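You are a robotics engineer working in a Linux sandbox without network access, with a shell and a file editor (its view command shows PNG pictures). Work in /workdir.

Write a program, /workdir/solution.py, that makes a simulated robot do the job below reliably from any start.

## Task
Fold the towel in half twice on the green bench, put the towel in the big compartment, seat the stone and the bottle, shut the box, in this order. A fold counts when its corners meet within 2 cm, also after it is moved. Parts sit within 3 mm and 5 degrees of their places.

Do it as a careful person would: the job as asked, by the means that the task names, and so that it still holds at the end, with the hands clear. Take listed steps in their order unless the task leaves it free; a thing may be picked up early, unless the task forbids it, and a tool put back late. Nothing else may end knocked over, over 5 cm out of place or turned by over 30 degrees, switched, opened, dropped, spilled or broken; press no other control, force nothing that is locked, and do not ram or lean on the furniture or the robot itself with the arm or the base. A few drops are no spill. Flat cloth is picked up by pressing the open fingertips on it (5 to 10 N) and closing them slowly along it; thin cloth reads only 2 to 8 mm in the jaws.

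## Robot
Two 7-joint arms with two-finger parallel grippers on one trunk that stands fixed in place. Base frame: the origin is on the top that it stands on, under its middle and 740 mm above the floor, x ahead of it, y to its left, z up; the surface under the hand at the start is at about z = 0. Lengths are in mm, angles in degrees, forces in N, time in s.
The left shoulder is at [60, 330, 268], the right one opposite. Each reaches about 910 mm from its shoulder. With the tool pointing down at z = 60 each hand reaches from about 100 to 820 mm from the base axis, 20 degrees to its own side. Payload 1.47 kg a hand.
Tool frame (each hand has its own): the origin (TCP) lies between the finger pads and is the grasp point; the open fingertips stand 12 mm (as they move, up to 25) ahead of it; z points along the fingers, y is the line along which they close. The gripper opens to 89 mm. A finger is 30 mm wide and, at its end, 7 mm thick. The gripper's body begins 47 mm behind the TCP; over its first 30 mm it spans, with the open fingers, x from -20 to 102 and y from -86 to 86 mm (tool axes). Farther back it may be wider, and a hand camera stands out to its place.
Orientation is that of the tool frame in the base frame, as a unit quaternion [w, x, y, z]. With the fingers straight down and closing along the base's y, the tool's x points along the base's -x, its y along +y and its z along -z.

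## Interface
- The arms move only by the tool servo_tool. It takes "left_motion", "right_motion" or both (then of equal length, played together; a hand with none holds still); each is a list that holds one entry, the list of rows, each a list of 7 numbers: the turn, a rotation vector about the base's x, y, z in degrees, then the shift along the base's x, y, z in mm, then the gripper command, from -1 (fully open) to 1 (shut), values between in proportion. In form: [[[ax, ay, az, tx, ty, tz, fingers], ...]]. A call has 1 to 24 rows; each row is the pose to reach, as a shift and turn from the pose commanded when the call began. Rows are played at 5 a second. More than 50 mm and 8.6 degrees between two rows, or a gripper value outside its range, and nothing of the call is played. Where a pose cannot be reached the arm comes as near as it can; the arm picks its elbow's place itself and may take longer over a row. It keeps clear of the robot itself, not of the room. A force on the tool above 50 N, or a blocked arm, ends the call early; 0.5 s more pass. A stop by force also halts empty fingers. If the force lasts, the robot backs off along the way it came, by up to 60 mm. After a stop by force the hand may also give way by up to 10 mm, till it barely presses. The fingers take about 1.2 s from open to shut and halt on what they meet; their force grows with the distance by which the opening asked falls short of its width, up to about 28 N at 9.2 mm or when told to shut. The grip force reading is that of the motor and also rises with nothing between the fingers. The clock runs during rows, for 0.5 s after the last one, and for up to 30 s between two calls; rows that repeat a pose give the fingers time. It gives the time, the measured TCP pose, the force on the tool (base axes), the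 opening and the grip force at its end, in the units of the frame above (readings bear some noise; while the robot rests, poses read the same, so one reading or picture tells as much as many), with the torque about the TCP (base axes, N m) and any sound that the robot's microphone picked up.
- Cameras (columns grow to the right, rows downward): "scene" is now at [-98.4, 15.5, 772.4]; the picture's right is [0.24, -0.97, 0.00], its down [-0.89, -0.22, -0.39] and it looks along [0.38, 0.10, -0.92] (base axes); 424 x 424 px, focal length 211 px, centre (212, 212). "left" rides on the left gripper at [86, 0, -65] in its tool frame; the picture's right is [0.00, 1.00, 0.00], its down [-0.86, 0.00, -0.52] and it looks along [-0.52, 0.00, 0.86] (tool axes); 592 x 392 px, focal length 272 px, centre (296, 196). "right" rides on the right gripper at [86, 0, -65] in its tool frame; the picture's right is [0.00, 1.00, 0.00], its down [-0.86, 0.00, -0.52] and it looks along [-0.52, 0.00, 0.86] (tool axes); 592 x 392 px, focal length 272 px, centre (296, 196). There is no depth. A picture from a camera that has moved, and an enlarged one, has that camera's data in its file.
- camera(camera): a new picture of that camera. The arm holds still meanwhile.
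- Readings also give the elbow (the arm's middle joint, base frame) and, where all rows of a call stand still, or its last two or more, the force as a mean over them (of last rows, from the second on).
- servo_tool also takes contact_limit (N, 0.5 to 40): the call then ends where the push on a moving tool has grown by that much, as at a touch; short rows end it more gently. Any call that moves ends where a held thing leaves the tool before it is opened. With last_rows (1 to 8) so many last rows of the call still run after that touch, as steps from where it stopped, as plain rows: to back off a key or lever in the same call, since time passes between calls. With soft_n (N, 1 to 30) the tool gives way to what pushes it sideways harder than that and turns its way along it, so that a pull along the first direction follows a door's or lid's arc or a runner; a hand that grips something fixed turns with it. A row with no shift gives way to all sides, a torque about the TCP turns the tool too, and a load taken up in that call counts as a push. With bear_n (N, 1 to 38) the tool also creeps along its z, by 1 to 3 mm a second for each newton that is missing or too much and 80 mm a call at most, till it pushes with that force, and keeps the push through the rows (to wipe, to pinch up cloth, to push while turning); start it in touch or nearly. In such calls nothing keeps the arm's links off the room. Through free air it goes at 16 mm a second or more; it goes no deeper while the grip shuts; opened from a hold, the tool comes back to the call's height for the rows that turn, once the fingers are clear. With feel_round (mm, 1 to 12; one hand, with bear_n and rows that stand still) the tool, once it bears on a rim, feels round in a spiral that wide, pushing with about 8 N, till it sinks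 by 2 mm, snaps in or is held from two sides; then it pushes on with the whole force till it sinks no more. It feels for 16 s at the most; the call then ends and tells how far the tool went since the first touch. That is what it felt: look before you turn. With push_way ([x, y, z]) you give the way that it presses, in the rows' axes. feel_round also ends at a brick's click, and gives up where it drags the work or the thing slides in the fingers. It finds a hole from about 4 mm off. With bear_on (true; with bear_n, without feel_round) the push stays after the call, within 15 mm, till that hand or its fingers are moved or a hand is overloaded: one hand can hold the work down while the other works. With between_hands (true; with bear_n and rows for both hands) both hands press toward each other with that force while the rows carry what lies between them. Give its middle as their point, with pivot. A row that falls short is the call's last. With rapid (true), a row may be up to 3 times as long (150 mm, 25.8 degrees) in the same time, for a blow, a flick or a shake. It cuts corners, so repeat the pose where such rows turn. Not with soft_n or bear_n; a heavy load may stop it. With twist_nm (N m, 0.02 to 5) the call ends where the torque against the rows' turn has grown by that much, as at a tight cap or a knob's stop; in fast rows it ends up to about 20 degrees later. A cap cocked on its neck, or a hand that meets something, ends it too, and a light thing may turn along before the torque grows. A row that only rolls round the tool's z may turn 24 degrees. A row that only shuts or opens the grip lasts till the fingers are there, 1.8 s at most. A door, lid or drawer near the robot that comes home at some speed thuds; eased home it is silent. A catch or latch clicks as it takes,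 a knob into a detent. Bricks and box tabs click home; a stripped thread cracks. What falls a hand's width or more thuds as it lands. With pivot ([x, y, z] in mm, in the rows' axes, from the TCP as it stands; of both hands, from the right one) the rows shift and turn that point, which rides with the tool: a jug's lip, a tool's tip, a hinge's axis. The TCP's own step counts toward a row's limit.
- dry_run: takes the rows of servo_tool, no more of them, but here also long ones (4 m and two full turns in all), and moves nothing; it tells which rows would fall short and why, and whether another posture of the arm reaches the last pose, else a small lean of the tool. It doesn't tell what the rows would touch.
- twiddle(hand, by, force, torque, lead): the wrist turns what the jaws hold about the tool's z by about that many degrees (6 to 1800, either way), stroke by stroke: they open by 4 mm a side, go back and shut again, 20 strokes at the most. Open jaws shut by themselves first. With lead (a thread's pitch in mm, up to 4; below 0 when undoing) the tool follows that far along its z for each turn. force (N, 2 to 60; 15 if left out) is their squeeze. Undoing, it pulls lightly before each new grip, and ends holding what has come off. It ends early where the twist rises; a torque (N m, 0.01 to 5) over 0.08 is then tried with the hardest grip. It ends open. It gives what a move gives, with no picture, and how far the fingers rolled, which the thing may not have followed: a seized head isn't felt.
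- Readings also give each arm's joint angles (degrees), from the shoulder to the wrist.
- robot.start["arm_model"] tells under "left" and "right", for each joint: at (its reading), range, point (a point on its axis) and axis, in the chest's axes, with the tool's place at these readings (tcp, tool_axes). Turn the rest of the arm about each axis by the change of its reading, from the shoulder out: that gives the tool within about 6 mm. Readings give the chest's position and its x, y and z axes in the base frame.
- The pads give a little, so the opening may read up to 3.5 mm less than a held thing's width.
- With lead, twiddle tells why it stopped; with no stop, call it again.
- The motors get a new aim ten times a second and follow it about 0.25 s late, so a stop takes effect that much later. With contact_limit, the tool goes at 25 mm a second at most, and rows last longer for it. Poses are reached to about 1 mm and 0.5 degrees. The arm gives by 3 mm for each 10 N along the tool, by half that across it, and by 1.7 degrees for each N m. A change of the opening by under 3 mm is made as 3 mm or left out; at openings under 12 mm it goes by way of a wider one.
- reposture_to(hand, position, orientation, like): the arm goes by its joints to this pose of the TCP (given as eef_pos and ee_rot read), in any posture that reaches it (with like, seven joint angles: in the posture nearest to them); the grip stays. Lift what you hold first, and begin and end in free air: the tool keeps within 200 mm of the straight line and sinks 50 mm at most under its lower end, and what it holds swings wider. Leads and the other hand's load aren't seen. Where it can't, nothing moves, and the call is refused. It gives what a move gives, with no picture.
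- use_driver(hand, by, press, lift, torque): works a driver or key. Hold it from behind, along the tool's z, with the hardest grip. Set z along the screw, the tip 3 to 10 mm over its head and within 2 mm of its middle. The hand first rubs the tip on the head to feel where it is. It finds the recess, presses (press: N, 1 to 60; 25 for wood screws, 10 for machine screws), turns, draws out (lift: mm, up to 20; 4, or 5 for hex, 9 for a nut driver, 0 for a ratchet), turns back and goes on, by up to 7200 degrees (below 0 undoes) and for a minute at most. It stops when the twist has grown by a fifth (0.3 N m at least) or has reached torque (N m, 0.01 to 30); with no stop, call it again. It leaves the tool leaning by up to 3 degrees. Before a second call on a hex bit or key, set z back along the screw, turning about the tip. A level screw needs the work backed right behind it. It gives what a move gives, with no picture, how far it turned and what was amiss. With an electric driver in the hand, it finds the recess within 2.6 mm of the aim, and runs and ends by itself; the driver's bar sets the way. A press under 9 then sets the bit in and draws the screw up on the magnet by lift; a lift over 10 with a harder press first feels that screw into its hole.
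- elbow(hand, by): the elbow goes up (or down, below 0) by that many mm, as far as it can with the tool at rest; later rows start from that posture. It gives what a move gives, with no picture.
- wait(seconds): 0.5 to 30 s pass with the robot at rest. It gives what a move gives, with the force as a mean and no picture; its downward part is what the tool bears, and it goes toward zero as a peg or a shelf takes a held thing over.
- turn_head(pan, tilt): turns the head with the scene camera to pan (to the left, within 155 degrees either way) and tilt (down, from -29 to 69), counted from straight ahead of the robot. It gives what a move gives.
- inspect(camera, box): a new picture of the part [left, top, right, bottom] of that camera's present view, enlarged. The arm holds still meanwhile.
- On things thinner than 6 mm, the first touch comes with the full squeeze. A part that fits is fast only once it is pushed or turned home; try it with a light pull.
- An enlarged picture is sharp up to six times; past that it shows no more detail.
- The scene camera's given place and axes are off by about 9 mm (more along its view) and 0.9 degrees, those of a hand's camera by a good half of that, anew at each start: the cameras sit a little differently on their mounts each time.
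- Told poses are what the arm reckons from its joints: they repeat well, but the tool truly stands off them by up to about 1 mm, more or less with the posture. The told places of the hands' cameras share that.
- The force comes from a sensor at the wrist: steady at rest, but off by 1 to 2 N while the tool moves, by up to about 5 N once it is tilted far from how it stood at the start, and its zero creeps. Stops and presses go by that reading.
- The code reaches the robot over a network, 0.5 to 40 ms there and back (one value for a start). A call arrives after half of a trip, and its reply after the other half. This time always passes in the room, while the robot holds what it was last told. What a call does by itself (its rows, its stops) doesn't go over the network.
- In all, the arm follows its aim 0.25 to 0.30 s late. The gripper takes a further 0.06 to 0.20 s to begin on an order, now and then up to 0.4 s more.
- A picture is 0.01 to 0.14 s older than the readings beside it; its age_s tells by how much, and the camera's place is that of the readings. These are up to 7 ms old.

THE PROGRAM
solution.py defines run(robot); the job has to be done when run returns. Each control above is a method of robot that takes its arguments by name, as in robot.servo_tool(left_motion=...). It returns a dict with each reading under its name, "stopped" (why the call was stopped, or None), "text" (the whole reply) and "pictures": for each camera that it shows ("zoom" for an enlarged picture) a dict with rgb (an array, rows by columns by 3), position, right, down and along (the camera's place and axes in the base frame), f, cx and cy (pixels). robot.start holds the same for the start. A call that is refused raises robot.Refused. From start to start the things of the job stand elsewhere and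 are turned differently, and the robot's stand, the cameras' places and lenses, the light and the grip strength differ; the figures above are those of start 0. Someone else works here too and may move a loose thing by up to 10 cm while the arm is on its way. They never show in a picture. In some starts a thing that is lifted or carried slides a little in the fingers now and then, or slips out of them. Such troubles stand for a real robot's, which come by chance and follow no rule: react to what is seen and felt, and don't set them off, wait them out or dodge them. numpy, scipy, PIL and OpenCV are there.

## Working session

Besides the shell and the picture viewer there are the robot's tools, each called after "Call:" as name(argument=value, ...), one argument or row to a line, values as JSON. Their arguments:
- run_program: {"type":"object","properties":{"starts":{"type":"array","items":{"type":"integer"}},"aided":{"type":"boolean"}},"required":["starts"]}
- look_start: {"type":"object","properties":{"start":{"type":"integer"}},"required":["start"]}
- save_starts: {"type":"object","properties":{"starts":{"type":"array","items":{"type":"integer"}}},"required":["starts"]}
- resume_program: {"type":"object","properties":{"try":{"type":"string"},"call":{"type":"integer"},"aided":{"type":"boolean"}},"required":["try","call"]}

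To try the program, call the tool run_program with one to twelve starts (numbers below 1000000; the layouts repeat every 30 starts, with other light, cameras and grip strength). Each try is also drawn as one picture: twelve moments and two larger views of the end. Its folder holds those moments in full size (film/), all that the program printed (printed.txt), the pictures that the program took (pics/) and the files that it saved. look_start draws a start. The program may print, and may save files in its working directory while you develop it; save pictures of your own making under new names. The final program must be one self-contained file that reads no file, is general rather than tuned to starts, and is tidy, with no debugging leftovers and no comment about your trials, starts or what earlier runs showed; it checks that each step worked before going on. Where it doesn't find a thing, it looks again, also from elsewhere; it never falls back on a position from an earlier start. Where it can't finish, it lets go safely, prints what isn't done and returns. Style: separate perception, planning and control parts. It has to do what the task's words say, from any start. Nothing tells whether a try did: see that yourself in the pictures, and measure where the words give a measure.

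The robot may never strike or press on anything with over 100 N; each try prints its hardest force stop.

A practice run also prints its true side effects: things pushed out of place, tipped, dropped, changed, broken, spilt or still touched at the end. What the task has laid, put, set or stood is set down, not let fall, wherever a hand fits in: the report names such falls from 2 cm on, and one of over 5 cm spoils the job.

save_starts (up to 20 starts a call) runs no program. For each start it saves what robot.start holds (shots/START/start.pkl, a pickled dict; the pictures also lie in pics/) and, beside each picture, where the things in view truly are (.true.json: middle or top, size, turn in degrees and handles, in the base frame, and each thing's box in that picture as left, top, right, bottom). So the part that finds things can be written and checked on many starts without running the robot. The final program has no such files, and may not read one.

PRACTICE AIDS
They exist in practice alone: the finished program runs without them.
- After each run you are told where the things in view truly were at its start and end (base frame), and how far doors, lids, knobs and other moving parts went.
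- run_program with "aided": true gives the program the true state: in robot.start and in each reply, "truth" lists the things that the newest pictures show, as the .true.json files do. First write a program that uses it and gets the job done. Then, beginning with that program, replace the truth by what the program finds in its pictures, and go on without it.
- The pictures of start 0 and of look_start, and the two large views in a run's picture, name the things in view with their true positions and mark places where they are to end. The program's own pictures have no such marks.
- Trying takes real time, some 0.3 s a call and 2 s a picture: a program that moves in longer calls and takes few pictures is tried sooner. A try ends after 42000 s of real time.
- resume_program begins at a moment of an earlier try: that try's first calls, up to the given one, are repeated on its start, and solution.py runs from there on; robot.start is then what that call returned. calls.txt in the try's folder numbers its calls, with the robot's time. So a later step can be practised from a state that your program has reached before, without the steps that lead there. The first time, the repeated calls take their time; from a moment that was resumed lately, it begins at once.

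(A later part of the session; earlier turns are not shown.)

View /workdir/dev/m.png

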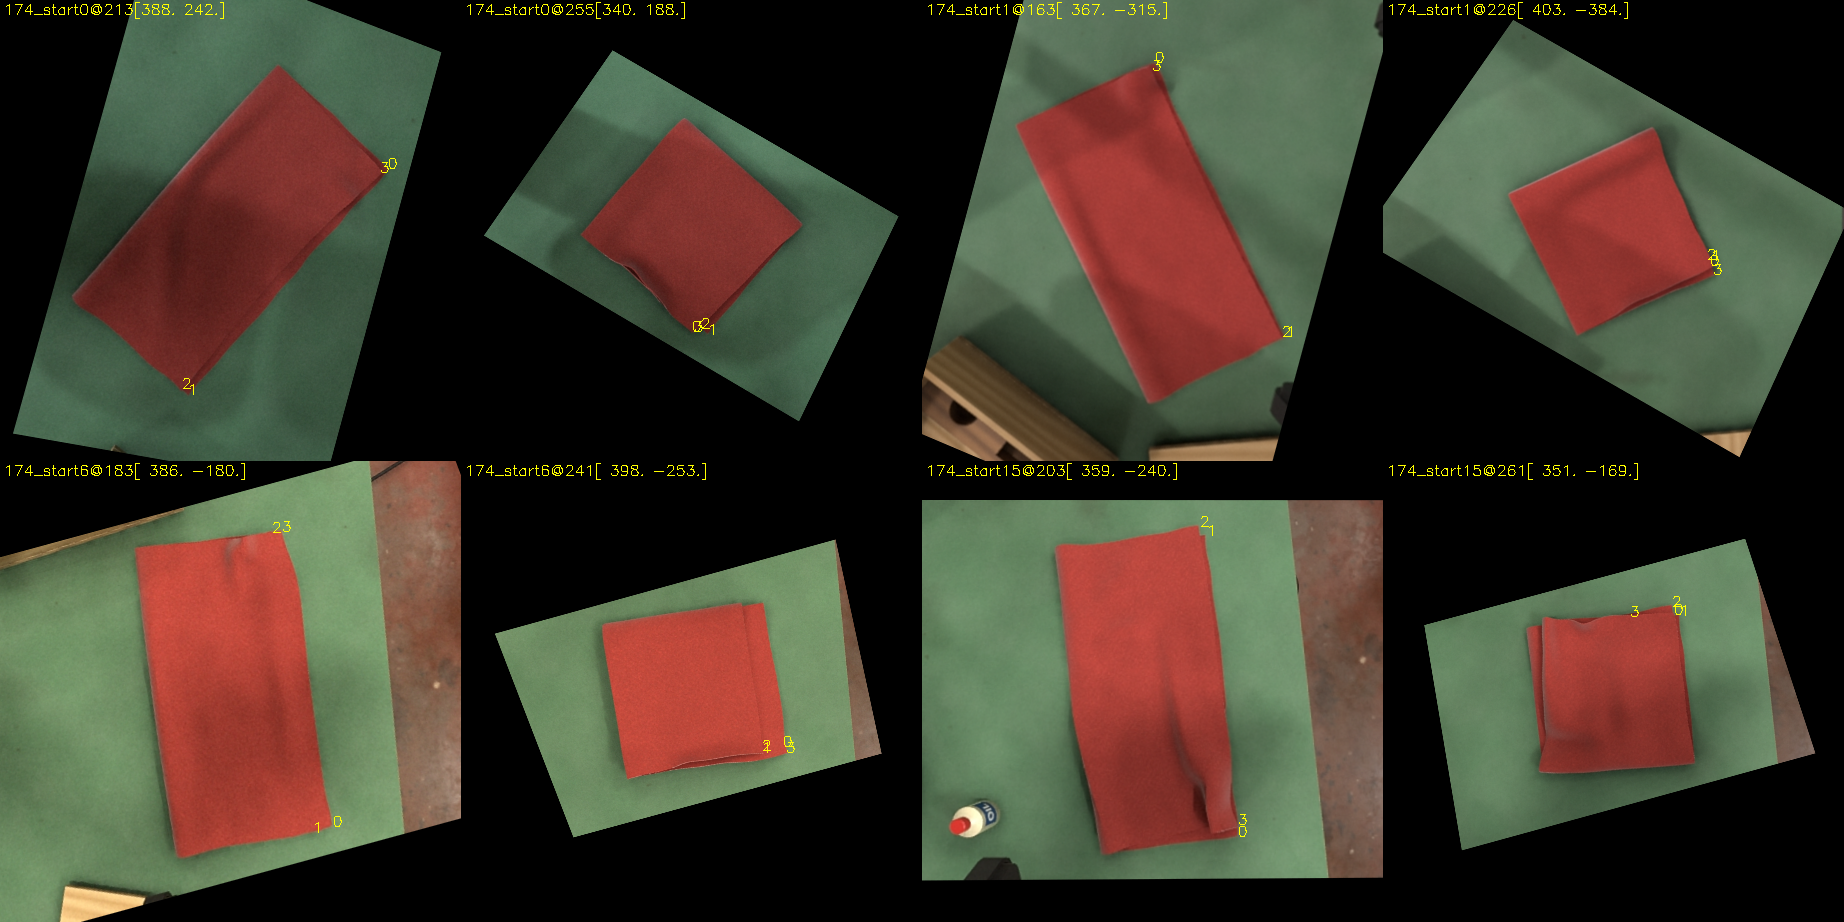

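```bash
cd /workdir && cp -r src src_v4 && cat > /tmp/e2.py <<'EOF'
import sys; sys.path.insert(0,'/workdir/dev')
from ed import *
G='g_strokes.py'; J='j_folder.py'
between(G,'class Jaw:','@dataclass(frozen=True)\nclass Rub','''class Jaw:
    """A hand at the towel with its camera to the left (side 1) or right (-1), and its wrist leaning to the other side.

    Its height is that of the lower corner of its fingertips.
    """
    hand: str
    side: int
    lean: float = 0.0

    def pose(self, state, opening=3.0):
        upright = tool_axes(state[..., 2] - 90 * self.side, 0.0, self.side * state[..., 4])
        axes, raised = upright @ turn(1, self.lean), 15 * np.sin(np.radians(self.lean))
        return Pose(at_height(state[..., :2], state[..., 3]) - raised * upright[..., 2] - tip_length(opening) * axes[..., 2], axes)


''')
sub(G,'HOLDER_LEAN, BANK, FLAP_SLANT = 55.0,','HOLDER_LEAN, RUNNER_LEAN, BANK, FLAP_SLANT = 50.0, 10.0,')
sub(G,'HOLDER_LEAN * (hand == self.holder)','HOLDER_LEAN if hand == self.holder else RUNNER_LEAN')
sub(G,'BITE_DEPTH, CORNER_ROOM = 15.0, 70.0','BITE_DEPTH, CORNER_ROOM, SPINE_DEPTH = 15.0, 70.0, 32.0')
sub(G,'"stow": Rub(70.0, 0.0, 0.35, 3.0, 8.0)','"stow": Rub(SPINE_DEPTH + 14, 0.0, 0.5, 4.0, 8.0)')
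sub(G,'''(-40.0, 380.0), (-25.0, 295.0), (225.0, 115.0), (160.0, 120.0), (100.0, 98.0), (45.0, 45.0), (15.0, 8.0)''',
 '''(-60.0, 380.0), (-60.0, 298.0), (75.0, 245.0), (225.0, 115.0), (160.0, 120.0), (100.0, 98.0), (45.0, 45.0), (15.0, 8.0)''')
sub(G,'return (55.0, 280.0), (65.0, 200.0), (20.0, 150.0), (-40.0, 80.0), (-60.0, 16.0)','return (125.0, 215.0), (120.0, 155.0), (70.0, 112.0), (15.0, 75.0), (-22.0, 34.0), (SPINE_DEPTH - 75, 15.0)')
sub(G,'return ((84.0, 0.0, 266.0),) if','return ((25.0, 0.0, 70.0), (85.0, 0.0, 130.0), (100.0, 0.0, 215.0)) if')
sub(G,'"stow": (30.0, 0.0), "halve": (16.0, 0.0)','"stow": (40.0, 20.0), "halve": (14.0, 0.0)')
sub(G,'''        return [stowing_hold(*self.tips(frames))] if self.kind == "flip" else pinching_holds(placed(frames, self.length - 30, 0.0, 180.0))''',
'''        if self.kind == "flip":
            return [stowing_hold(placed(frames, self.length / 2, *self.offsets))]
        return pinching_holds(placed(frames, self.length - 30, 0.0, 180.0))''')
between(G,'def stowing_hold(','def plucking_holds','''def stowing_hold(spine):
    """`spine` faces from the middle of the second fold into the cloth."""
    return Hold(STOW, [placed(spine, SPINE_DEPTH - BITES["stow"].first / 2)])


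''')
sub(G,'''        return [stowing_hold(towel.square_corner(placed(middle, size[0] / 2, -stroke.side * size[1] / 2, 135 * stroke.side)))]''',
'''        return [stowing_hold(placed(middle, towel.edge_ahead(middle, 20.0)))]''')
sub(G,'for turned in range(45, 360, 90)]','for turned in range(0, 360, 90)]')
sub(G,'''        tilts, opening = (TILTS, 3.0) if height > 50 else (TILTS[:3 if stroke.kind == "spread" else 1], 30.0)
''','''        tilts, opening = (TILTS, 3.0) if height > 50 else ({"spread": TILTS[:3], "halve": (20.0, 5.0), "stow": (0.0,)}[stroke.kind], 30.0)
''')
sub(G,'(90, 90, 135, 95, 55, 25, 0)','(90, 90, 100, 135, 95, 55, 25, 0)')
sub(G,'side * (HALF_SIDE - 2 - inset)','side * (HALF_SIDE - inset)')
sub(G,'Stroke("halve", (129.0, -129.0)','Stroke("halve", (126.0, -126.0)')
sub('i_unfurl.py','''        """Returns for each hand how far its fingertips are from the held hem and from the hem next to it."""''','''        """Returns how deep the runner holds the hem."""''')
sub('i_unfurl.py','''        return {self.runner: (depth, 6.0 + depth / 3), self.holder: (PINCH_INSET, CORNER_DEPTH + 2)}''','''        return depth''')
between(J,'    def _lift(self, course):','    def _spread(self','''    def _lift(self, course):
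        """Lifts what was bitten; lays it back if a layer of the halved towel stays behind."""
        if course.stroke.kind == "flip":
            bite, way = course.carry[0][0, :3], course.carry[1:12]
            self._glide(way, 32.0, settle=2)
            patch = Rect(bite[:2], bite[2], (16.0, 16.0)).lattice(4)
            behind = share_of(self.eyes.look(self.hands[0]), "towel", at_height(patch, 1.0))
            tw(f"peeled {behind:.2f}", bite)
            if behind > 0.5:
                self._glide(way[::-1], 24.0)
                self._play([BITES["flip"].state(bite[None], opening, 10.0) for opening in range(0, 56, 11)], range(0, 56, 11))
                raise Trouble("a layer of the towel stayed behind")
        self._glide(course.carry[12 if course.stroke.kind == "flip" else 1:], 32.0, settle=2)

''')
between(J,'    def _aim_halving(self','    def _spread_from_air','''    def _aim_halving(self, station):
        """The station that suits the corners on the bench, or None unless the hands' cameras show both lying flat."""
        sights = [self._see(hand) for hand in self.hands]
        corners = [next(filter(None, (towel.corner_near(tips[:2], tips[2], 80.0) for towel in towels)), None)
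                   for tips, towels in zip(HALVE.tips(station), (sights, sights[::-1]))]
        note("resting", [c and (Rect(station[:2], station[2], (0, 0)).inward(c.point), round(c.spread), round(c.merit, 2)) for c in corners]); tw("resting", station)
        if None in corners or abs(norm(corners[0].point - corners[1].point) - TOWEL_SIDE) > 12:
            return None
        left, right = (corner.point for corner in corners)
        return np.r_[(left + right) / 2, station[2] + wrap(heading(left_of(right - left)) - station[2])]

    def _stretch(self):
        """Moves the hands apart till the hem between them is taut. Returns how far apart they are then."""
        apart, tensions = at_height(unit(self.state[:, :2] - self.state[::-1, :2]), 0.0), []
        for _ in range(16):
            self._play([self.state + np.c_[1.25 * apart, np.zeros((2, 2))]] * 3)
            tensions.append(-np.mean([self.arms.force(hand) @ way for hand, way in zip(self.hands, apart)]))
            if tensions[-1] - min(tensions[-4:]) > 1.0:
                break
        note("SPAN", norm(self.state[0, :2] - self.state[1, :2]), np.round(tensions, 1))
        return norm(self.state[0, :2] - self.state[1, :2]) - 2.0

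''')
between(J,'    def _halve(self, pinch):','    def _hover(self','''    def _halve(self, pinch):
        """Lays the lower half on the bench and the held corners on its corners."""
        unfurler = Unfurler(self.place, pinch.meeting)
        try:
            depth = unfurler.unfurl()
        except Trouble:
            return self._spread_from_air(unfurler.give_up(), pinch.meeting.top)
        return self._halve2(pinch.sequel, pinch.meeting.runner, depth)

    def _halve2(self, course, runner, depth):
        stash(self, course, depth)
        self.stance, self.state = course.stance, course.carry[0]
        self.arms.move({jaw.hand: jaw.pose(state) for jaw, state in zip(self.stance, self.state)}, step=20.0, settle=2, lenient=True)
        inset = TOWEL_SIDE - HOLDER_GRIP[1] - self._stretch()
        grips = [(depth, inset) if hand == runner else HOLDER_GRIP for hand in self.hands]
        states = halving_states(course, course.station, grips)
        self._glide([spanned(state, norm(states[0][0, :2] - states[0][1, :2])) for state in course.carry[1:-1]] + states[:1], 28.0, settle=5)
        peek2("hang", self)
        for tries_left in (2, 1, 0):
            self._glide(states[1:5], 22.0, settle=1)
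            self._check_grip()
            peek2("lay", self)
            station = self._aim_halving(course.station)
            if station is not None or not tries_left:
                break
            self._glide([states[2], states[1] + [0, 0, 0, 40, 0]], 28.0, settle=5)
        station = course.station if station is None else station
        for key, step in ((5, 18.0), (6, 16.0), (7, 10.0)):
            self._glide([halving_states(course, station, grips)[key]], step, settle=1)
            self._check_grip()
            better = self._aim_halving(station) if key == 5 else None
            station = station if better is None else better
        peek2("down", self); tw("down", station)
        self._play([self.state] * 4, [5.0, 10.0, 14.0, 14.0])
        self._glide([np.c_[placed(self.state, -22.0), self.state[:, 3:] + (2.0, 0.0)]], 6.0)
        self._glide([self._at_height(70.0)], 15.0)
        peek2("off", self); tw("halved", station)
        return HALVE, station

''')
sub(G,'def halving_states(','''def spanned(state, span):
    """The state of two jaws with them that far apart."""
    middle = state[:, :2].mean(0)
    return np.c_[middle + unit(state[:, :2] - middle) * span / 2, state[:, 2:]]


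def halving_states(''')
sub(G,'HALF_SIDE = TOWEL_SIDE / 2','HALF_SIDE, HOLDER_GRIP = TOWEL_SIDE / 2, (17.0, 16.0)')
sub(J,'''        self._glide(course.lay, 20.0, settle=1)
        self._check_grip()
        self._release(STOW)''','''        tw("carried", self.state[0]); peek2("carried", self)
        self._glide(course.lay, 16.0, settle=1)
        self._check_grip()
        tw("laid", course.station)
        self._release(STOW)''')
EOF
python3 /tmp/e2.py && cat > dev/var.py <<'EOF'
import os
START = int(os.getcwd().split('start')[-1].split('/')[0]) if 'start' in os.getcwd() else -1
EOF
cat > dev/e65.py <<'EOF'
if START % 2: SPINE_DEPTH = 44.; BITES['stow'] = Rub(SPINE_DEPTH + 14, 0.0, 0.5, 4.0, 8.0)
EOF
cat dev/off.py | head -40; grep -h -A3 "STEER" runs/17[45]*/log.txt | head -30; sh dev/lg.sh 175_start7 "STOP|TROUBLE|entered|lost"
```

```text
from views import *
def room_of(path):
    d=pickle.load(open('/workdir/runs/'+path,'rb')); things={n:Thing(n,Pose(**p)) for n,p in d['things'].items()}
    p,n=d['wall']; return Room(Rect(**d['bench']),[(p+20*n,n)],{k:t.prism for k,t in things.items()},[]),things
[292 469s] STEER detour right [[  43.  -59.  -46.  144.   48.   58.  129.]
 [   6.   -4.    0.  130.    0.   54.    5.]
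 [ -32.  -11.   -0.  121.   68.  115. -118.]]
[297 482s] PEEK hang 0 [ -2.6  -0.1 -19.1]
--
[305 499s] STEER detour right [[  78.  -78.  -60.  132.    8.   57.  -68.]
 [  23.  -22.    0.  147.    0.   55.  -93.]
 [ -32.  -11.   -0.  121.   68.  115. -118.]]
[309 508s] PEEK hang 0 [ -2.   -0.2 -19.2]
--
[300 543s] STEER detour left [[ 55. -31.   0. 140.  -0.  71.   0.]
 [  7.  -4.   0. 130.   0.  54.  28.]
 [-41. -43.  -0. 144. -89.  30.  56.]]
[303 550s] PEEK offer 3 [ 4.1 -0.7 29.1]
--
[354 617s] STEER detour left [[ 55. -31.  -0. 140.  -0.  71.   0.]
 [  7.  -4.   0. 130.   0.  54.  28.]
 [-41. -43.  -0. 144. -89.  30.  56.]]
[357 624s] PEEK offer 3 [-9.2 -7.8 28.8]
--
[282 433s] STEER detour left [[ 55. -31.  -0. 140.  -0.  71.   0.]
 [ 55. -38.   0. 118.   0. 100.   0.]
 [-41. -43.  -0. 144. -89.  30.  56.]]
[285 441s] PEEK offer 0 [-13.4  -1.7  42.8]
--
[109 185s] STEER detour left [[ 55. -30.  -0. 140.  -0.  71.  -0.]
 [ 55. -44.   0. 142.   0.  82.   0.]
 [-41. -43.  -0. 144. -89.  30.  56.]]
[116 200s] clamp left 7.2
[73 120s] TROUBLE the lid is not in the fingers
[90 140s] STOP servo_tool stopped in row 3 (left hand): the held thing left the tool
[90 142s] TROUBLE stopped in row 3 (left hand): the held thing left the tool; the commanded pose is now the measured one
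[125 231s] entered -8 0.85 -4 57 22 4
[127 232s] lost True -9:14
[127 232s] TROUBLE the hem of the towel was lost
[135 253s] entered -8 0.85 -3 60 22 4
[141 258s] lost True -8:14 -7:16 -4:17
[141 258s] TROUBLE the hem of the towel was lost
[149 278s] entered -8 0.84 -1 60 22 4
[151 280s] lost True -6:15
[151 280s] TROUBLE the hem of the towel was lost
```

```bash
cd /workdir && cat dev/zv.py; ls runs/174_start4/v1[3-9]*.pkl runs/174_start4/v2[01]*.pkl | sed 's/.*v//; s/.pkl//' | tr '\n' ' '; cat > dev/vs.py <<'EOF'
import sys,pickle,cv2,numpy as np
ims=[]
for a in sys.argv[1:]:
    if '_' in a: r=a; continue
    im=np.asarray(pickle.load(open(f'/workdir/runs/{r}/v{int(a):03d}.pkl','rb'))['pic']['rgb']); h,w=im.shape[:2]
    im=cv2.resize((255*(im[:,(w-h)//2:][:,:h]/255)**.8).astype(np.uint8),(256,256),interpolation=cv2.INTER_AREA); cv2.putText(im,r.replace('start','')+' '+a,(3,14),0,.5,(255,255,0)); ims.append(im[...,::-1])
n=min(7,len(ims)); ims+=[0*ims[0]]*(-len(ims)%n)
cv2.imwrite('/workdir/dev/m.png',np.vstack([np.hstack(ims[i:i+n]) for i in range(0,len(ims),n)]))
EOF
python3 dev/vs.py 174_start4 130 139 143 149 151 153 155 162 168 172 178 180 182 184 191 200 204 210 212 214 216 174_start3 130 136 140 146 148 150 152
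```

```text
from views import *
ims=[]
r=sys.argv[1]; fs=sorted(glob.glob(f'/workdir/runs/{r}*/v*.pkl')); a,b,c,d=map(float,sys.argv[2].split(','))
for n in sys.argv[3:]:
    f=[f for f in fs if f.endswith(f'v{int(n):03d}.pkl')][0]; im=np.asarray(pickle.load(open(f,'rb'))['pic']['rgb']); h,w=im.shape[:2]
    im=(255*(im[int(b*h):int(d*h),int(a*w):int(c*w)]/255)**.7).astype(np.uint8); ims.append(cv2.resize(im,(int(im.shape[1]*400/im.shape[0]),400),interpolation=cv2.INTER_CUBIC))
save(ims,5)
130 139 141 143 145 147 149 151 153 155 162 168 170 172 174 176 178 180 182 184 191 200 202 204 206 208 210 212 214 216 
```

View /workdir/dev/m.png

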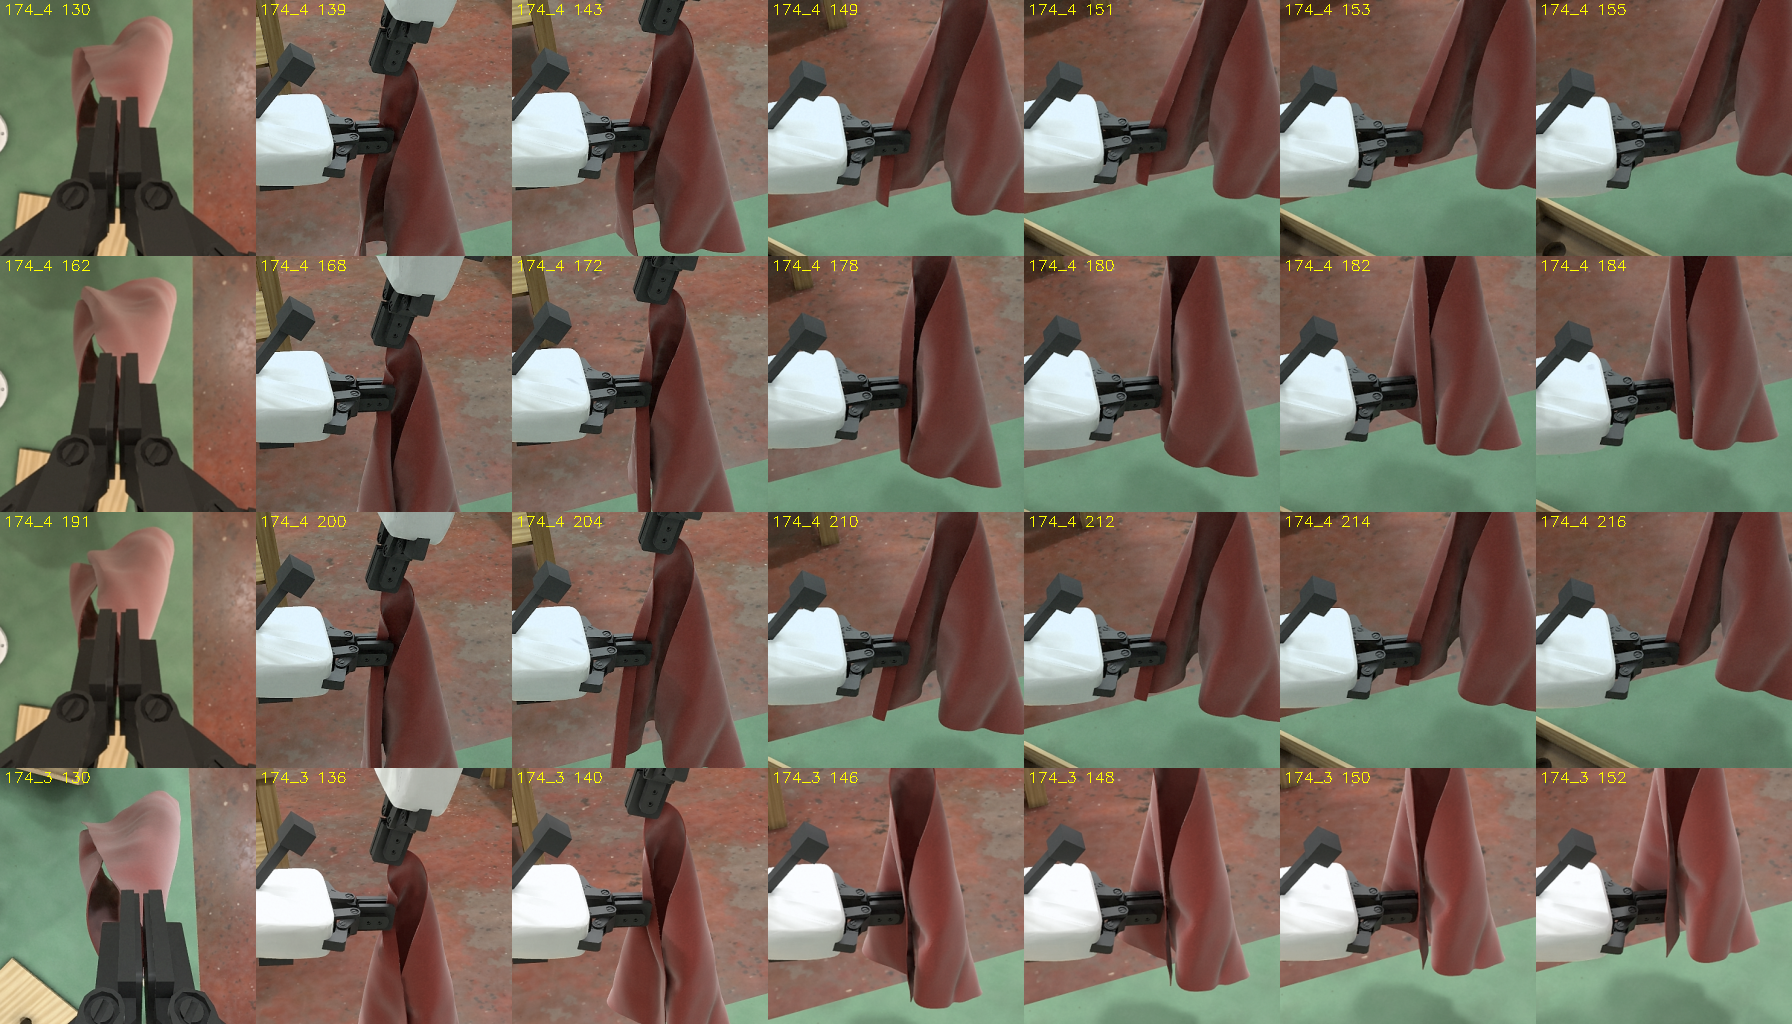

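```bash
cd /workdir && cat > dev/en.py <<'EOF'
import sys,glob,re,pickle,cv2,numpy as np
ims=[]
for d in sorted(sum([glob.glob(f'/workdir/runs/{r}_start*') for r in sys.argv[1:]],[]),key=lambda d:(d.split('_')[0],int(d.split('start')[1]))):
    L=open(d+'/log.txt').read().split('\n'); h=[l for l in L if 'PEEK hang' in l]; e=[l for l in L if 'entered' in l and 'jam' not in l]
    if not h or not e: continue
    jam='jam' in [l for l in L if 'entered' in l][0]
    for l in (h[0],e[0]):
        n=int(l[1:].split()[0]); im=np.asarray(pickle.load(open(f'{d}/v{n:03d}.pkl','rb'))['pic']['rgb']); hh,w=im.shape[:2]
        im=im[:,(w-hh)//2:][:,:hh]
        im=im[:int(hh*.62),int(hh*.19):int(hh*.81)] if l is h[0] else im[int(hh*.2):int(hh*.9),int(hh*.25):int(hh*.95)]
        im=cv2.resize((255*(im/255)**.7).astype(np.uint8),(224,224),interpolation=cv2.INTER_AREA); cv2.putText(im,d.split('/')[-1].replace('start','')+' JAM'*jam,(3,14),0,.5,(255,255,0)); ims.append(im[...,::-1])
n=8; ims+=[0*ims[0]]*(-len(ims)%n)
cv2.imwrite('/workdir/dev/m.png',np.vstack([np.hstack(ims[i:i+n]) for i in range(0,len(ims),n)]))
EOF
python3 dev/en.py 174 175
```

```text
(no output)
```

View /workdir/dev/m.png

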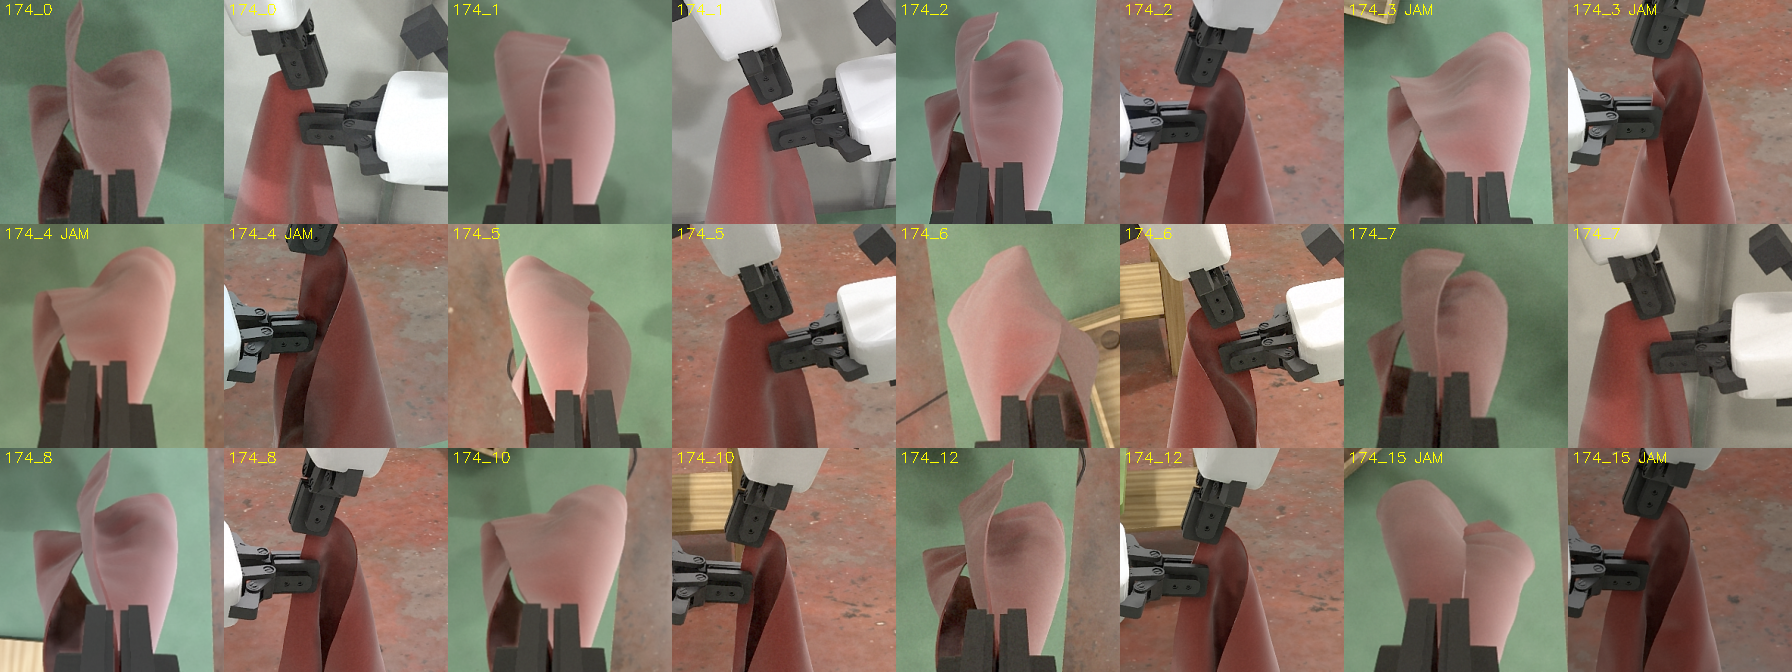

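```bash
cd /workdir && cat > /tmp/e3.py <<'EOF'
import sys; sys.path.insert(0,'/workdir/dev')
from ed import *
G='g_strokes.py'; U='i_unfurl.py'
between(G,'    def holding(self):','    def margin(self, room)','''    def holding(self, swing=0.0):
        """The holder with the hem towards the runner. The cloth curls to the flap's side, which `swing` makes up for."""
        return self.pose(self.holder, 0.0, 0.0, 20.0, swing=-self.flap * SIDES[self.runner] * swing)

    def running(self, out, down):
        return self.pose(self.runner, out, down, np.interp(down, (25.0, 90.0), (90.0, 80.0)))

''')
sub(G,'self.running(130.0, 45.0), self.running(70.0, 260.0)','self.running(130.0, 30.0), self.running(70.0, 260.0)')
between(U,'    def _enter(self):','    def unfurl(self)','''    def _narrow(self, gap):
        """Brings the runner's pads so near each other that the cloth slides between them."""
        self.arms.grip({self.runner: gap}, rows=4)
        if self.arms.width(self.runner) < gap - 0.5:
            self.arms.grip({self.runner: 2 * gap - self.arms.width(self.runner)})
        if self.arms.width(self.runner) > gap + 3:
            note("entered jam", self.arms.width(self.runner))
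            raise Trouble("the hem of the towel stands across the fingers")

    def _enter(self):
        """Puts the runner's fingers loosely round the hem under the holder. Returns a gauge and how far out they stand."""
        out = -10.0
        for _ in range(3):
            self._move({self.runner: self.meeting.running(out, self.ENTRY)}, 15.0)
            self._narrow(self.GAP)
            sight = self._side_view()
            gauge = HemGauge(*sight)
            excess = gauge.depth(*sight) - self.DEPTH
            note("entered", out, gauge.fit, excess, gauge.row, gauge.column, self.arms.width(self.runner))
            if abs(excess) < 8.0:
                return gauge, out + excess
            self.arms.grip({self.runner: 40.0}, rows=2)
            out += np.clip(excess, -10.0, 10.0)
        raise Trouble("the hem of the towel was not caught")

    def _run_down(self):
        """Runs down the hem, steering so that it stays well between the pads, and shuts on its end. Returns its depth there."""
        gauge, out = self._enter()
        log = []
        for length in np.linspace(self.ENTRY, self.END, 9)[1:]:
            out = min(out + 3.0, length / 2)
            goal = {self.runner: self.meeting.running(out, np.sqrt(length ** 2 - out ** 2))}
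            if self._move(goal, 10.0, contact_limit=4.0):
                log.append("snag")
                self.arms.grip({self.runner: 11.0}, rows=2)
                if self._move(goal, 10.0, contact_limit=4.0):
                    note("lost", *log)
                    raise Trouble("the hem of the towel is caught in the fingers")
                self._narrow(self.GAP)
            self._check_grip(self.holder)
            depth = gauge.depth(*self._side_view())
            log.append(f"{out:.0f}:{depth:.0f}")
            if depth < 4.0:
                note("lost", *log)
                raise Trouble("the hem of the towel was lost")
            out += np.clip(depth - self.DEPTH, -10.0, 15.0)
        note("ran", *log)
        if not self._clamp(self.runner):
            raise Trouble("the second corner of the towel was not caught")
        return depth

    def _reach_second_corner(self, swing):
        self._check_grip(self.holder)
        self._withdraw(self.runner)
        self.place.steer(self.holder, self.meeting.holding(swing))
        self.place.steer(self.runner, self.meeting.running(130.0, 30.0))
        self.arms.wait(0.5)
        peek("hang", self.meeting)
        return self._run_down()

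''')
sub(U,'depth = persist(self._reach_second_corner, 3)','swings = iter(self.SWINGS)\n        depth = persist(lambda: self._reach_second_corner(next(swings)), len(self.SWINGS))')
sub(U,'''38.0, 270.0, 16.0, 5.0
    OPENINGS = 50.0, 36.0, 64.0''','''24.0, 270.0, 16.0, 5.0
    OPENINGS, SWINGS = (50.0, 36.0, 64.0), (20.0, 45.0, 0.0, 30.0)''')
EOF
python3 /tmp/e3.py; ls runs/173_start{34,67}/s*.pkl; cat >> dev/hooks.py <<'EOF'
def pick(robot, cases):
    n = robot.start['time']
    return min(cases, key=lambda c: abs(float([l for l in open('/workdir/runs/' + c[:-8] + 'calls.txt') if l.startswith(str(int(c[-7:-4])) + ' ')][0].split()[1]) - n))
def turn_no(n):
    import os
    return int(os.getcwd().split('runs/')[-1][:3]) % n
EOF
cat > dev/e66.py <<'EOF'
def run(robot):
    place, d = restore(robot, pick(robot, CASES)); m = Meeting(**d['meeting']); place.eyes.look('scene')
    Unfurler.SWINGS = ((20.,), (0.,))[turn_no(2)]
    try: print(Unfurler.SWINGS, Unfurler(place, m).unfurl())
    except Trouble as t: print(Unfurler.SWINGS, t)
    print(*[l.split('] ', 1)[1].strip() for l in open('log.txt') if re.search('entered|lost|ran|clamp|STOP|TEXT', l)], sep='|')
EOF
echo "CASES = [$(ls runs/173_start{34,67}/s*.pkl | awk -F/ '{a[$2]=$2"/"$3} END{for(k in a) printf "\"%s\",", a[k]}')]" >> dev/e66.py; tail -1 dev/e66.py; sh dev/b.sh dev/e66.py
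```

```text
runs/173_start34/s056.pkl
runs/173_start34/s073.pkl
runs/173_start67/s061.pkl
runs/173_start67/s078.pkl
CASES = ["173_start34/s073.pkl","173_start67/s078.pkl",]
```

Call:
resume_program(
  try="173_start34",
  call=73,
  aided=true,
)

```text
start 34: the program ran to its end; ended at 214 s after 51 calls; force stops 0; side effects: shop towel is still touched; picture: runs/177_start34/film.png
truly, at the start (base frame, mm): towel middle [258.0, -100.0, 17.0], its own corners [[274.0, -101.0, 1.0], [311.0, -44.0, 6.0], [302.0, -35.0, 6.0], [199.0, -192.0, 1.0]], 26% lying open; green bench top [172.0, -148.0, 0.0], turned 93.0 degrees; big compartment top [274.0, 177.0, 6.0], turned -132.0 degrees; cleaning kit box middle [297.0, 156.0, 31.0], turned -132.0 degrees; oilstone middle [435.0, -209.0, 13.0], turned 27.0 degrees; dropper bottle middle [230.0, -328.0, 23.0], turned -27.0 degrees; kit box lid middle [255.0, -597.0, 20.0], turned 80.0 degrees
truly, at the end (base frame, mm): towel middle [387.0, -146.0, 275.0], its own corners [[378.0, -115.0, 223.0], [419.0, -199.0, 76.0], [385.0, -21.0, 210.0], [386.0, -128.0, 499.0]], 15% lying open; green bench top [172.0, -148.0, 0.0], turned 93.0 degrees; big compartment top [274.0, 177.0, 6.0], turned -132.0 degrees; cleaning kit box middle [297.0, 156.0, 31.0], turned -132.0 degrees; oilstone middle [435.0, -209.0, 13.0], turned 27.0 degrees; dropper bottle middle [230.0, -328.0, 23.0], turned -27.0 degrees; kit box lid middle [255.0, -597.0, 20.0], turned 80.0 degrees
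(0.0,) 21.0
clamp right 2.0|entered -10.0 0.83 -16.0 53 21 7.1|entered -20.0 0.83 -11.0 52 21 7.1|entered -30.0 0.84 -3.0 55 22 4.4|ran -30:45 -12:46 6:39 24:30 41:26 54:23 64:21 72:21|clamp left 2.0|PEEK ran 2 [-14.4  -0.5 -24.6]
```

Call:
resume_program(
  try="173_start34",
  call=73,
  aided=true,
)

```text
start 34: the program ran to its end; ended at 213 s after 48 calls; force stops 0; side effects: shop towel is still touched; picture: runs/178_start34/film.png
truly, at the start (base frame, mm): towel middle [258.0, -100.0, 17.0], its own corners [[274.0, -101.0, 1.0], [311.0, -44.0, 6.0], [302.0, -35.0, 6.0], [199.0, -192.0, 1.0]], 26% lying open; green bench top [172.0, -148.0, 0.0], turned 93.0 degrees; big compartment top [274.0, 177.0, 6.0], turned -132.0 degrees; cleaning kit box middle [297.0, 156.0, 31.0], turned -132.0 degrees; oilstone middle [435.0, -209.0, 13.0], turned 27.0 degrees; dropper bottle middle [230.0, -328.0, 23.0], turned -27.0 degrees; kit box lid middle [255.0, -597.0, 20.0], turned 80.0 degrees
truly, at the end (base frame, mm): towel middle [381.0, -141.0, 273.0], its own corners [[378.0, -110.0, 219.0], [399.0, -194.0, 72.0], [384.0, -18.0, 212.0], [383.0, -128.0, 499.0]], 16% lying open; green bench top [172.0, -148.0, 0.0], turned 93.0 degrees; big compartment top [274.0, 177.0, 6.0], turned -132.0 degrees; cleaning kit box middle [297.0, 156.0, 31.0], turned -132.0 degrees; oilstone middle [435.0, -209.0, 13.0], turned 27.0 degrees; dropper bottle middle [230.0, -328.0, 23.0], turned -27.0 degrees; kit box lid middle [255.0, -597.0, 20.0], turned 80.0 degrees
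(20.0,) 24.0
clamp right 2.0|entered -10.0 0.77 -16.0 52 22 5.4|entered -20.0 0.76 -11.0 56 22 6.1|entered -30.0 0.85 1.0 54 21 6.5|ran -26:47 -8:47 10:45 28:37 46:23 56:22 65:21 73:24|clamp left 2.0|PEEK ran 2 [-13.1   0.5 -27.7]
```

Call:
resume_program(
  try="173_start67",
  call=78,
  aided=true,
)

```text
start 67: the program ran to its end; ended at 201 s after 40 calls; force stops 0; side effects: shop towel is still touched; picture: runs/179_start67/film.png
truly, at the start (base frame, mm): towel middle [245.0, 151.0, 14.0], its own corners [[224.0, 144.0, 1.0], [199.0, 108.0, 24.0], [198.0, 90.0, 19.0], [312.0, 257.0, 1.0]], 29% lying open; green bench top [304.0, 104.0, 0.0], turned -94.0 degrees; big compartment top [284.0, -271.0, 6.0], turned -39.0 degrees; cleaning kit box middle [303.0, -247.0, 31.0], turned -39.0 degrees; oilstone middle [70.0, 151.0, 13.0], turned 37.0 degrees; kit box lid middle [407.0, 464.0, 20.0], turned -141.0 degrees
truly, at the end (base frame, mm): towel middle [349.0, 90.0, 281.0], its own corners [[350.0, -21.0, 208.0], [356.0, 146.0, 85.0], [366.0, 31.0, 235.0], [349.0, 65.0, 502.0]], 15% lying open; green bench top [304.0, 104.0, 0.0], turned -94.0 degrees; big compartment top [284.0, -271.0, 6.0], turned -39.0 degrees; cleaning kit box middle [303.0, -247.0, 31.0], turned -39.0 degrees; oilstone middle [70.0, 151.0, 13.0], turned 37.0 degrees; kit box lid middle [407.0, 464.0, 20.0], turned -141.0 degrees
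(0.0,) 20.0
clamp left 2.1|entered -10.0 0.83 1.0 55 24 4.4|ran -6:21 2:23 12:21 20:22 29:22 38:24 49:22 58:20|clamp right 2.1|PEEK ran 0 [-12.5  -0.4 -21.4]
```

Call:
resume_program(
  try="173_start67",
  call=78,
  aided=true,
)

```text
start 67: the program ran to its end; ended at 190 s after 29 calls; force stops 0; side effects: shop towel is still touched; picture: runs/180_start67/film.png
truly, at the start (base frame, mm): towel middle [245.0, 151.0, 14.0], its own corners [[224.0, 144.0, 1.0], [199.0, 108.0, 24.0], [198.0, 90.0, 19.0], [312.0, 257.0, 1.0]], 29% lying open; green bench top [304.0, 104.0, 0.0], turned -94.0 degrees; big compartment top [284.0, -271.0, 6.0], turned -39.0 degrees; cleaning kit box middle [303.0, -247.0, 31.0], turned -39.0 degrees; oilstone middle [70.0, 151.0, 13.0], turned 37.0 degrees; kit box lid middle [407.0, 464.0, 20.0], turned -141.0 degrees
truly, at the end (base frame, mm): towel middle [344.0, 90.0, 281.0], its own corners [[316.0, 59.0, 203.0], [353.0, 146.0, 85.0], [368.0, 37.0, 229.0], [348.0, 65.0, 501.0]], 15% lying open; green bench top [304.0, 104.0, 0.0], turned -94.0 degrees; big compartment top [284.0, -271.0, 6.0], turned -39.0 degrees; cleaning kit box middle [303.0, -247.0, 31.0], turned -39.0 degrees; oilstone middle [70.0, 151.0, 13.0], turned 37.0 degrees; dropper bottle middle [163.0, 443.0, 23.0], turned 67.0 degrees; kit box lid middle [407.0, 464.0, 20.0], turned -141.0 degrees
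(20.0,) the hem of the towel stands across the fingers
clamp left 1.6|entered -10.0 0.73 -16.0 54 24 5.5|entered -20.0 0.68 -10.0 54 24 6.0|entered jam 8.7
```

```bash
cd /workdir && python3 dev/vs.py $(for r in 177_start34 178_start34 179_start67 180_start67; do echo $r; n=$(grep "PEEK hang" runs/$r/log.txt | head -1 | cut -d' ' -f1 | tr -d '['); ls runs/$r | grep '^v' | sed 's/v//; s/.pkl//' | awk -v n=$n '$1+0>=n {a[c++]=$1} END{for(i=0;i<7;i++) print a[i<c?i:c-1]}'; done)
```

```text
(no output)
```

View /workdir/dev/m.png

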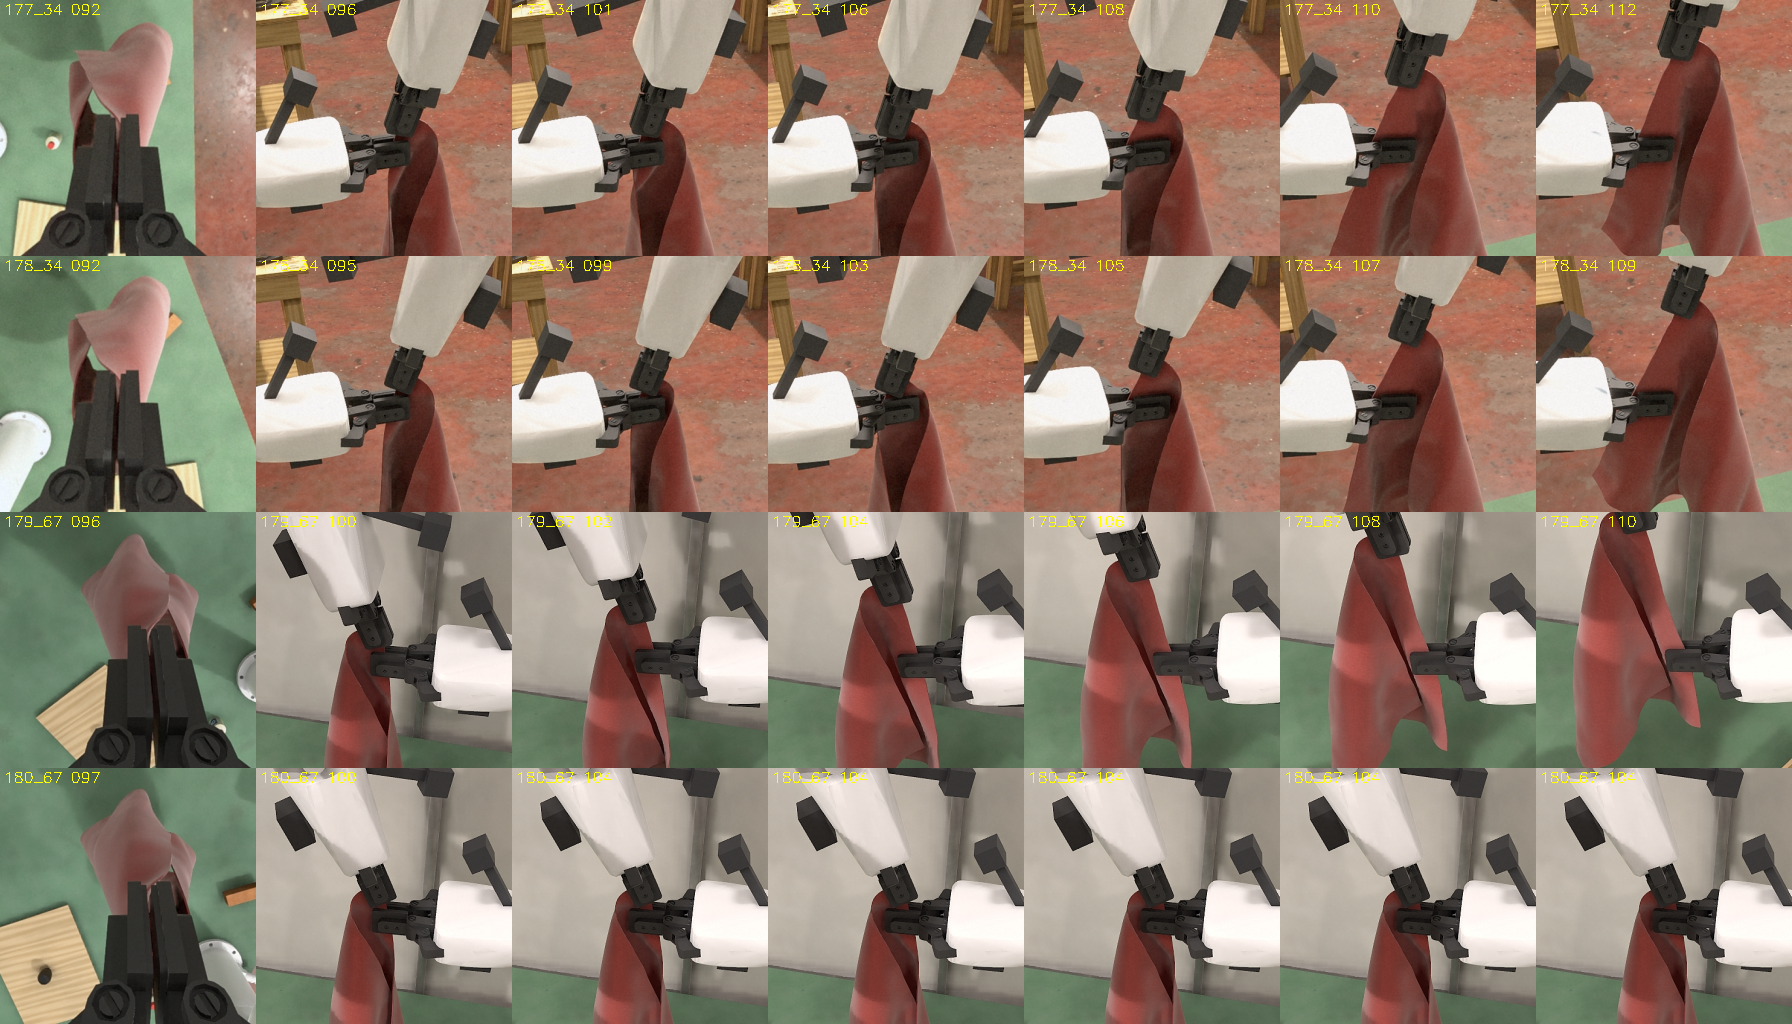

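```bash
cd /workdir && cat > /tmp/e4.py <<'EOF'
import sys; sys.path.insert(0,'/workdir/dev')
from ed import *
U='i_unfurl.py'
between(U,'    def _enter(self):','    def _run_down(self)','')
sub(U,'''        gauge, out = self._enter()
''','''        gauge, out = None, -14.0
        self._move({self.runner: self.meeting.running(out, self.ENTRY)}, 15.0)
        self._narrow(self.GAP)
        note("entered", self.arms.width(self.runner))
''')
sub(U,'''            depth = gauge.depth(*self._side_view())
            log.append(f"{out:.0f}:{depth:.0f}")''','''            sight = self._side_view()
            gauge = gauge or HemGauge(*sight)
            depth = gauge.depth(*sight)
            log.append(f"{out:.0f}:{depth:.0f}" + f"({gauge.fit:.2f} {gauge.row} {gauge.column})" * (not log))''')
sub(U,'(20.0, 45.0, 0.0, 30.0)','(0.0, 30.0, 15.0)')
sub(U,'ENTRY, END, DEPTH, GAP = 24.0','ENTRY, END, DEPTH, GAP = 25.0')
EOF
python3 /tmp/e4.py; sed -i 's/LIMIT = 1500/LIMIT = 1150/' dev/nop.py; sh dev/b.sh dev/cloth.py dev/nop.py dev/var.py dev/e65.py; python3 dev/build.py; cd dev; cat > t1.py <<'EOF'
from off import *
import time,glob
for s in (0,2,4,7,15):
    p=sorted(glob.glob(f'/workdir/runs/174_start{s}/s*.pkl'))[0][14:]
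    room,things=room_of(p); pl=StrokePlanner(room,things['box']); t=time.time()
    for jaw in (Jaw('left',1),Jaw('right',-1)):
        m=pl._meeting(Stroke('pinch',(-3.,),0.),jaw)
        for stance,state,joints in m.hangs():
            c=pl.onward(HALVE,stance,[state],joints,{})
            print(s,jaw.hand,[j.hand[0] for j in stance],len(pl._workable(HALVE,stance)[0]),c and (c.station,round(c.cost,1),[l[:,4].tolist() for l in c.lay[-2:]]))
    print([len(pl._workable(STOW,st)[0]) for st in STOW.stances],time.time()-t)
EOF
python3 t1.py
```

```text
0 left ['l', 'r'] 59 (array([264., 220., -30.]), np.float64(10.6), [[5.0, 5.0], [5.0, 5.0]])
0 left ['r', 'l'] 112 (array([418., 176., 135.]), np.float64(9.2), [[20.0, 5.0], [20.0, 5.0]])
0 right ['l', 'r'] 40 (array([308., 352.,   0.]), np.float64(12.4), [[5.0, 20.0], [5.0, 20.0]])
0 right ['r', 'l'] 207 (array([440., 242., 180.]), np.float64(4.4), [[20.0, 20.0], [20.0, 20.0]])
[3, 3, 2, 2] 14.642917156219482
2 left ['l', 'r'] 3 None
2 left ['r', 'l'] 131 (array([ 374., -220.,  195.]), np.float64(3.5), [[20.0, 20.0], [20.0, 20.0]])
2 right ['l', 'r'] 34 None
2 right ['r', 'l'] 70 (array([ 396., -220.,  165.]), np.float64(19.1), [[20.0, 20.0], [20.0, 20.0]])
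[3, 3, 4, 3] 10.440898895263672
4 left ['l', 'r'] 46 None
4 left ['r', 'l'] 225 (array([ 396., -198.,  195.]), np.float64(3.0), [[20.0, 20.0], [20.0, 20.0]])
4 right ['l', 'r'] 69 None
4 right ['r', 'l'] 140 (array([ 440., -264.,  165.]), np.float64(5.7), [[20.0, 20.0], [20.0, 20.0]])
[2, 2, 3, 3] 13.932443141937256
7 left ['l', 'r'] 89 (array([330., 242., -15.]), np.float64(3.5), [[20.0, 20.0], [5.0, 20.0]])
7 left ['r', 'l'] 150 (array([396., 110., 135.]), np.float64(5.0), [[20.0, 20.0], [20.0, 5.0]])
7 right ['l', 'r'] 84 (array([352., 132.,   0.]), np.float64(4.6), [[5.0, 5.0], [5.0, 5.0]])
7 right ['r', 'l'] 250 (array([396.,  88., 150.]), np.float64(3.4), [[20.0, 5.0], [20.0, 5.0]])
[1, 1, 2, 2] 9.367872953414917
15 left ['l', 'r'] 28 (array([ 308., -374.,   15.]), np.float64(11.5), [[5.0, 5.0], [5.0, 5.0]])
15 left ['r', 'l'] 185 (array([ 418., -220.,  195.]), np.float64(3.0), [[20.0, 20.0], [20.0, 20.0]])
15 right ['l', 'r'] 64 None
15 right ['r', 'l'] 131 (array([ 418., -220.,  165.]), np.float64(8.0), [[20.0, 20.0], [20.0, 20.0]])
[2, 2, 3, 3] 12.975861310958862
```

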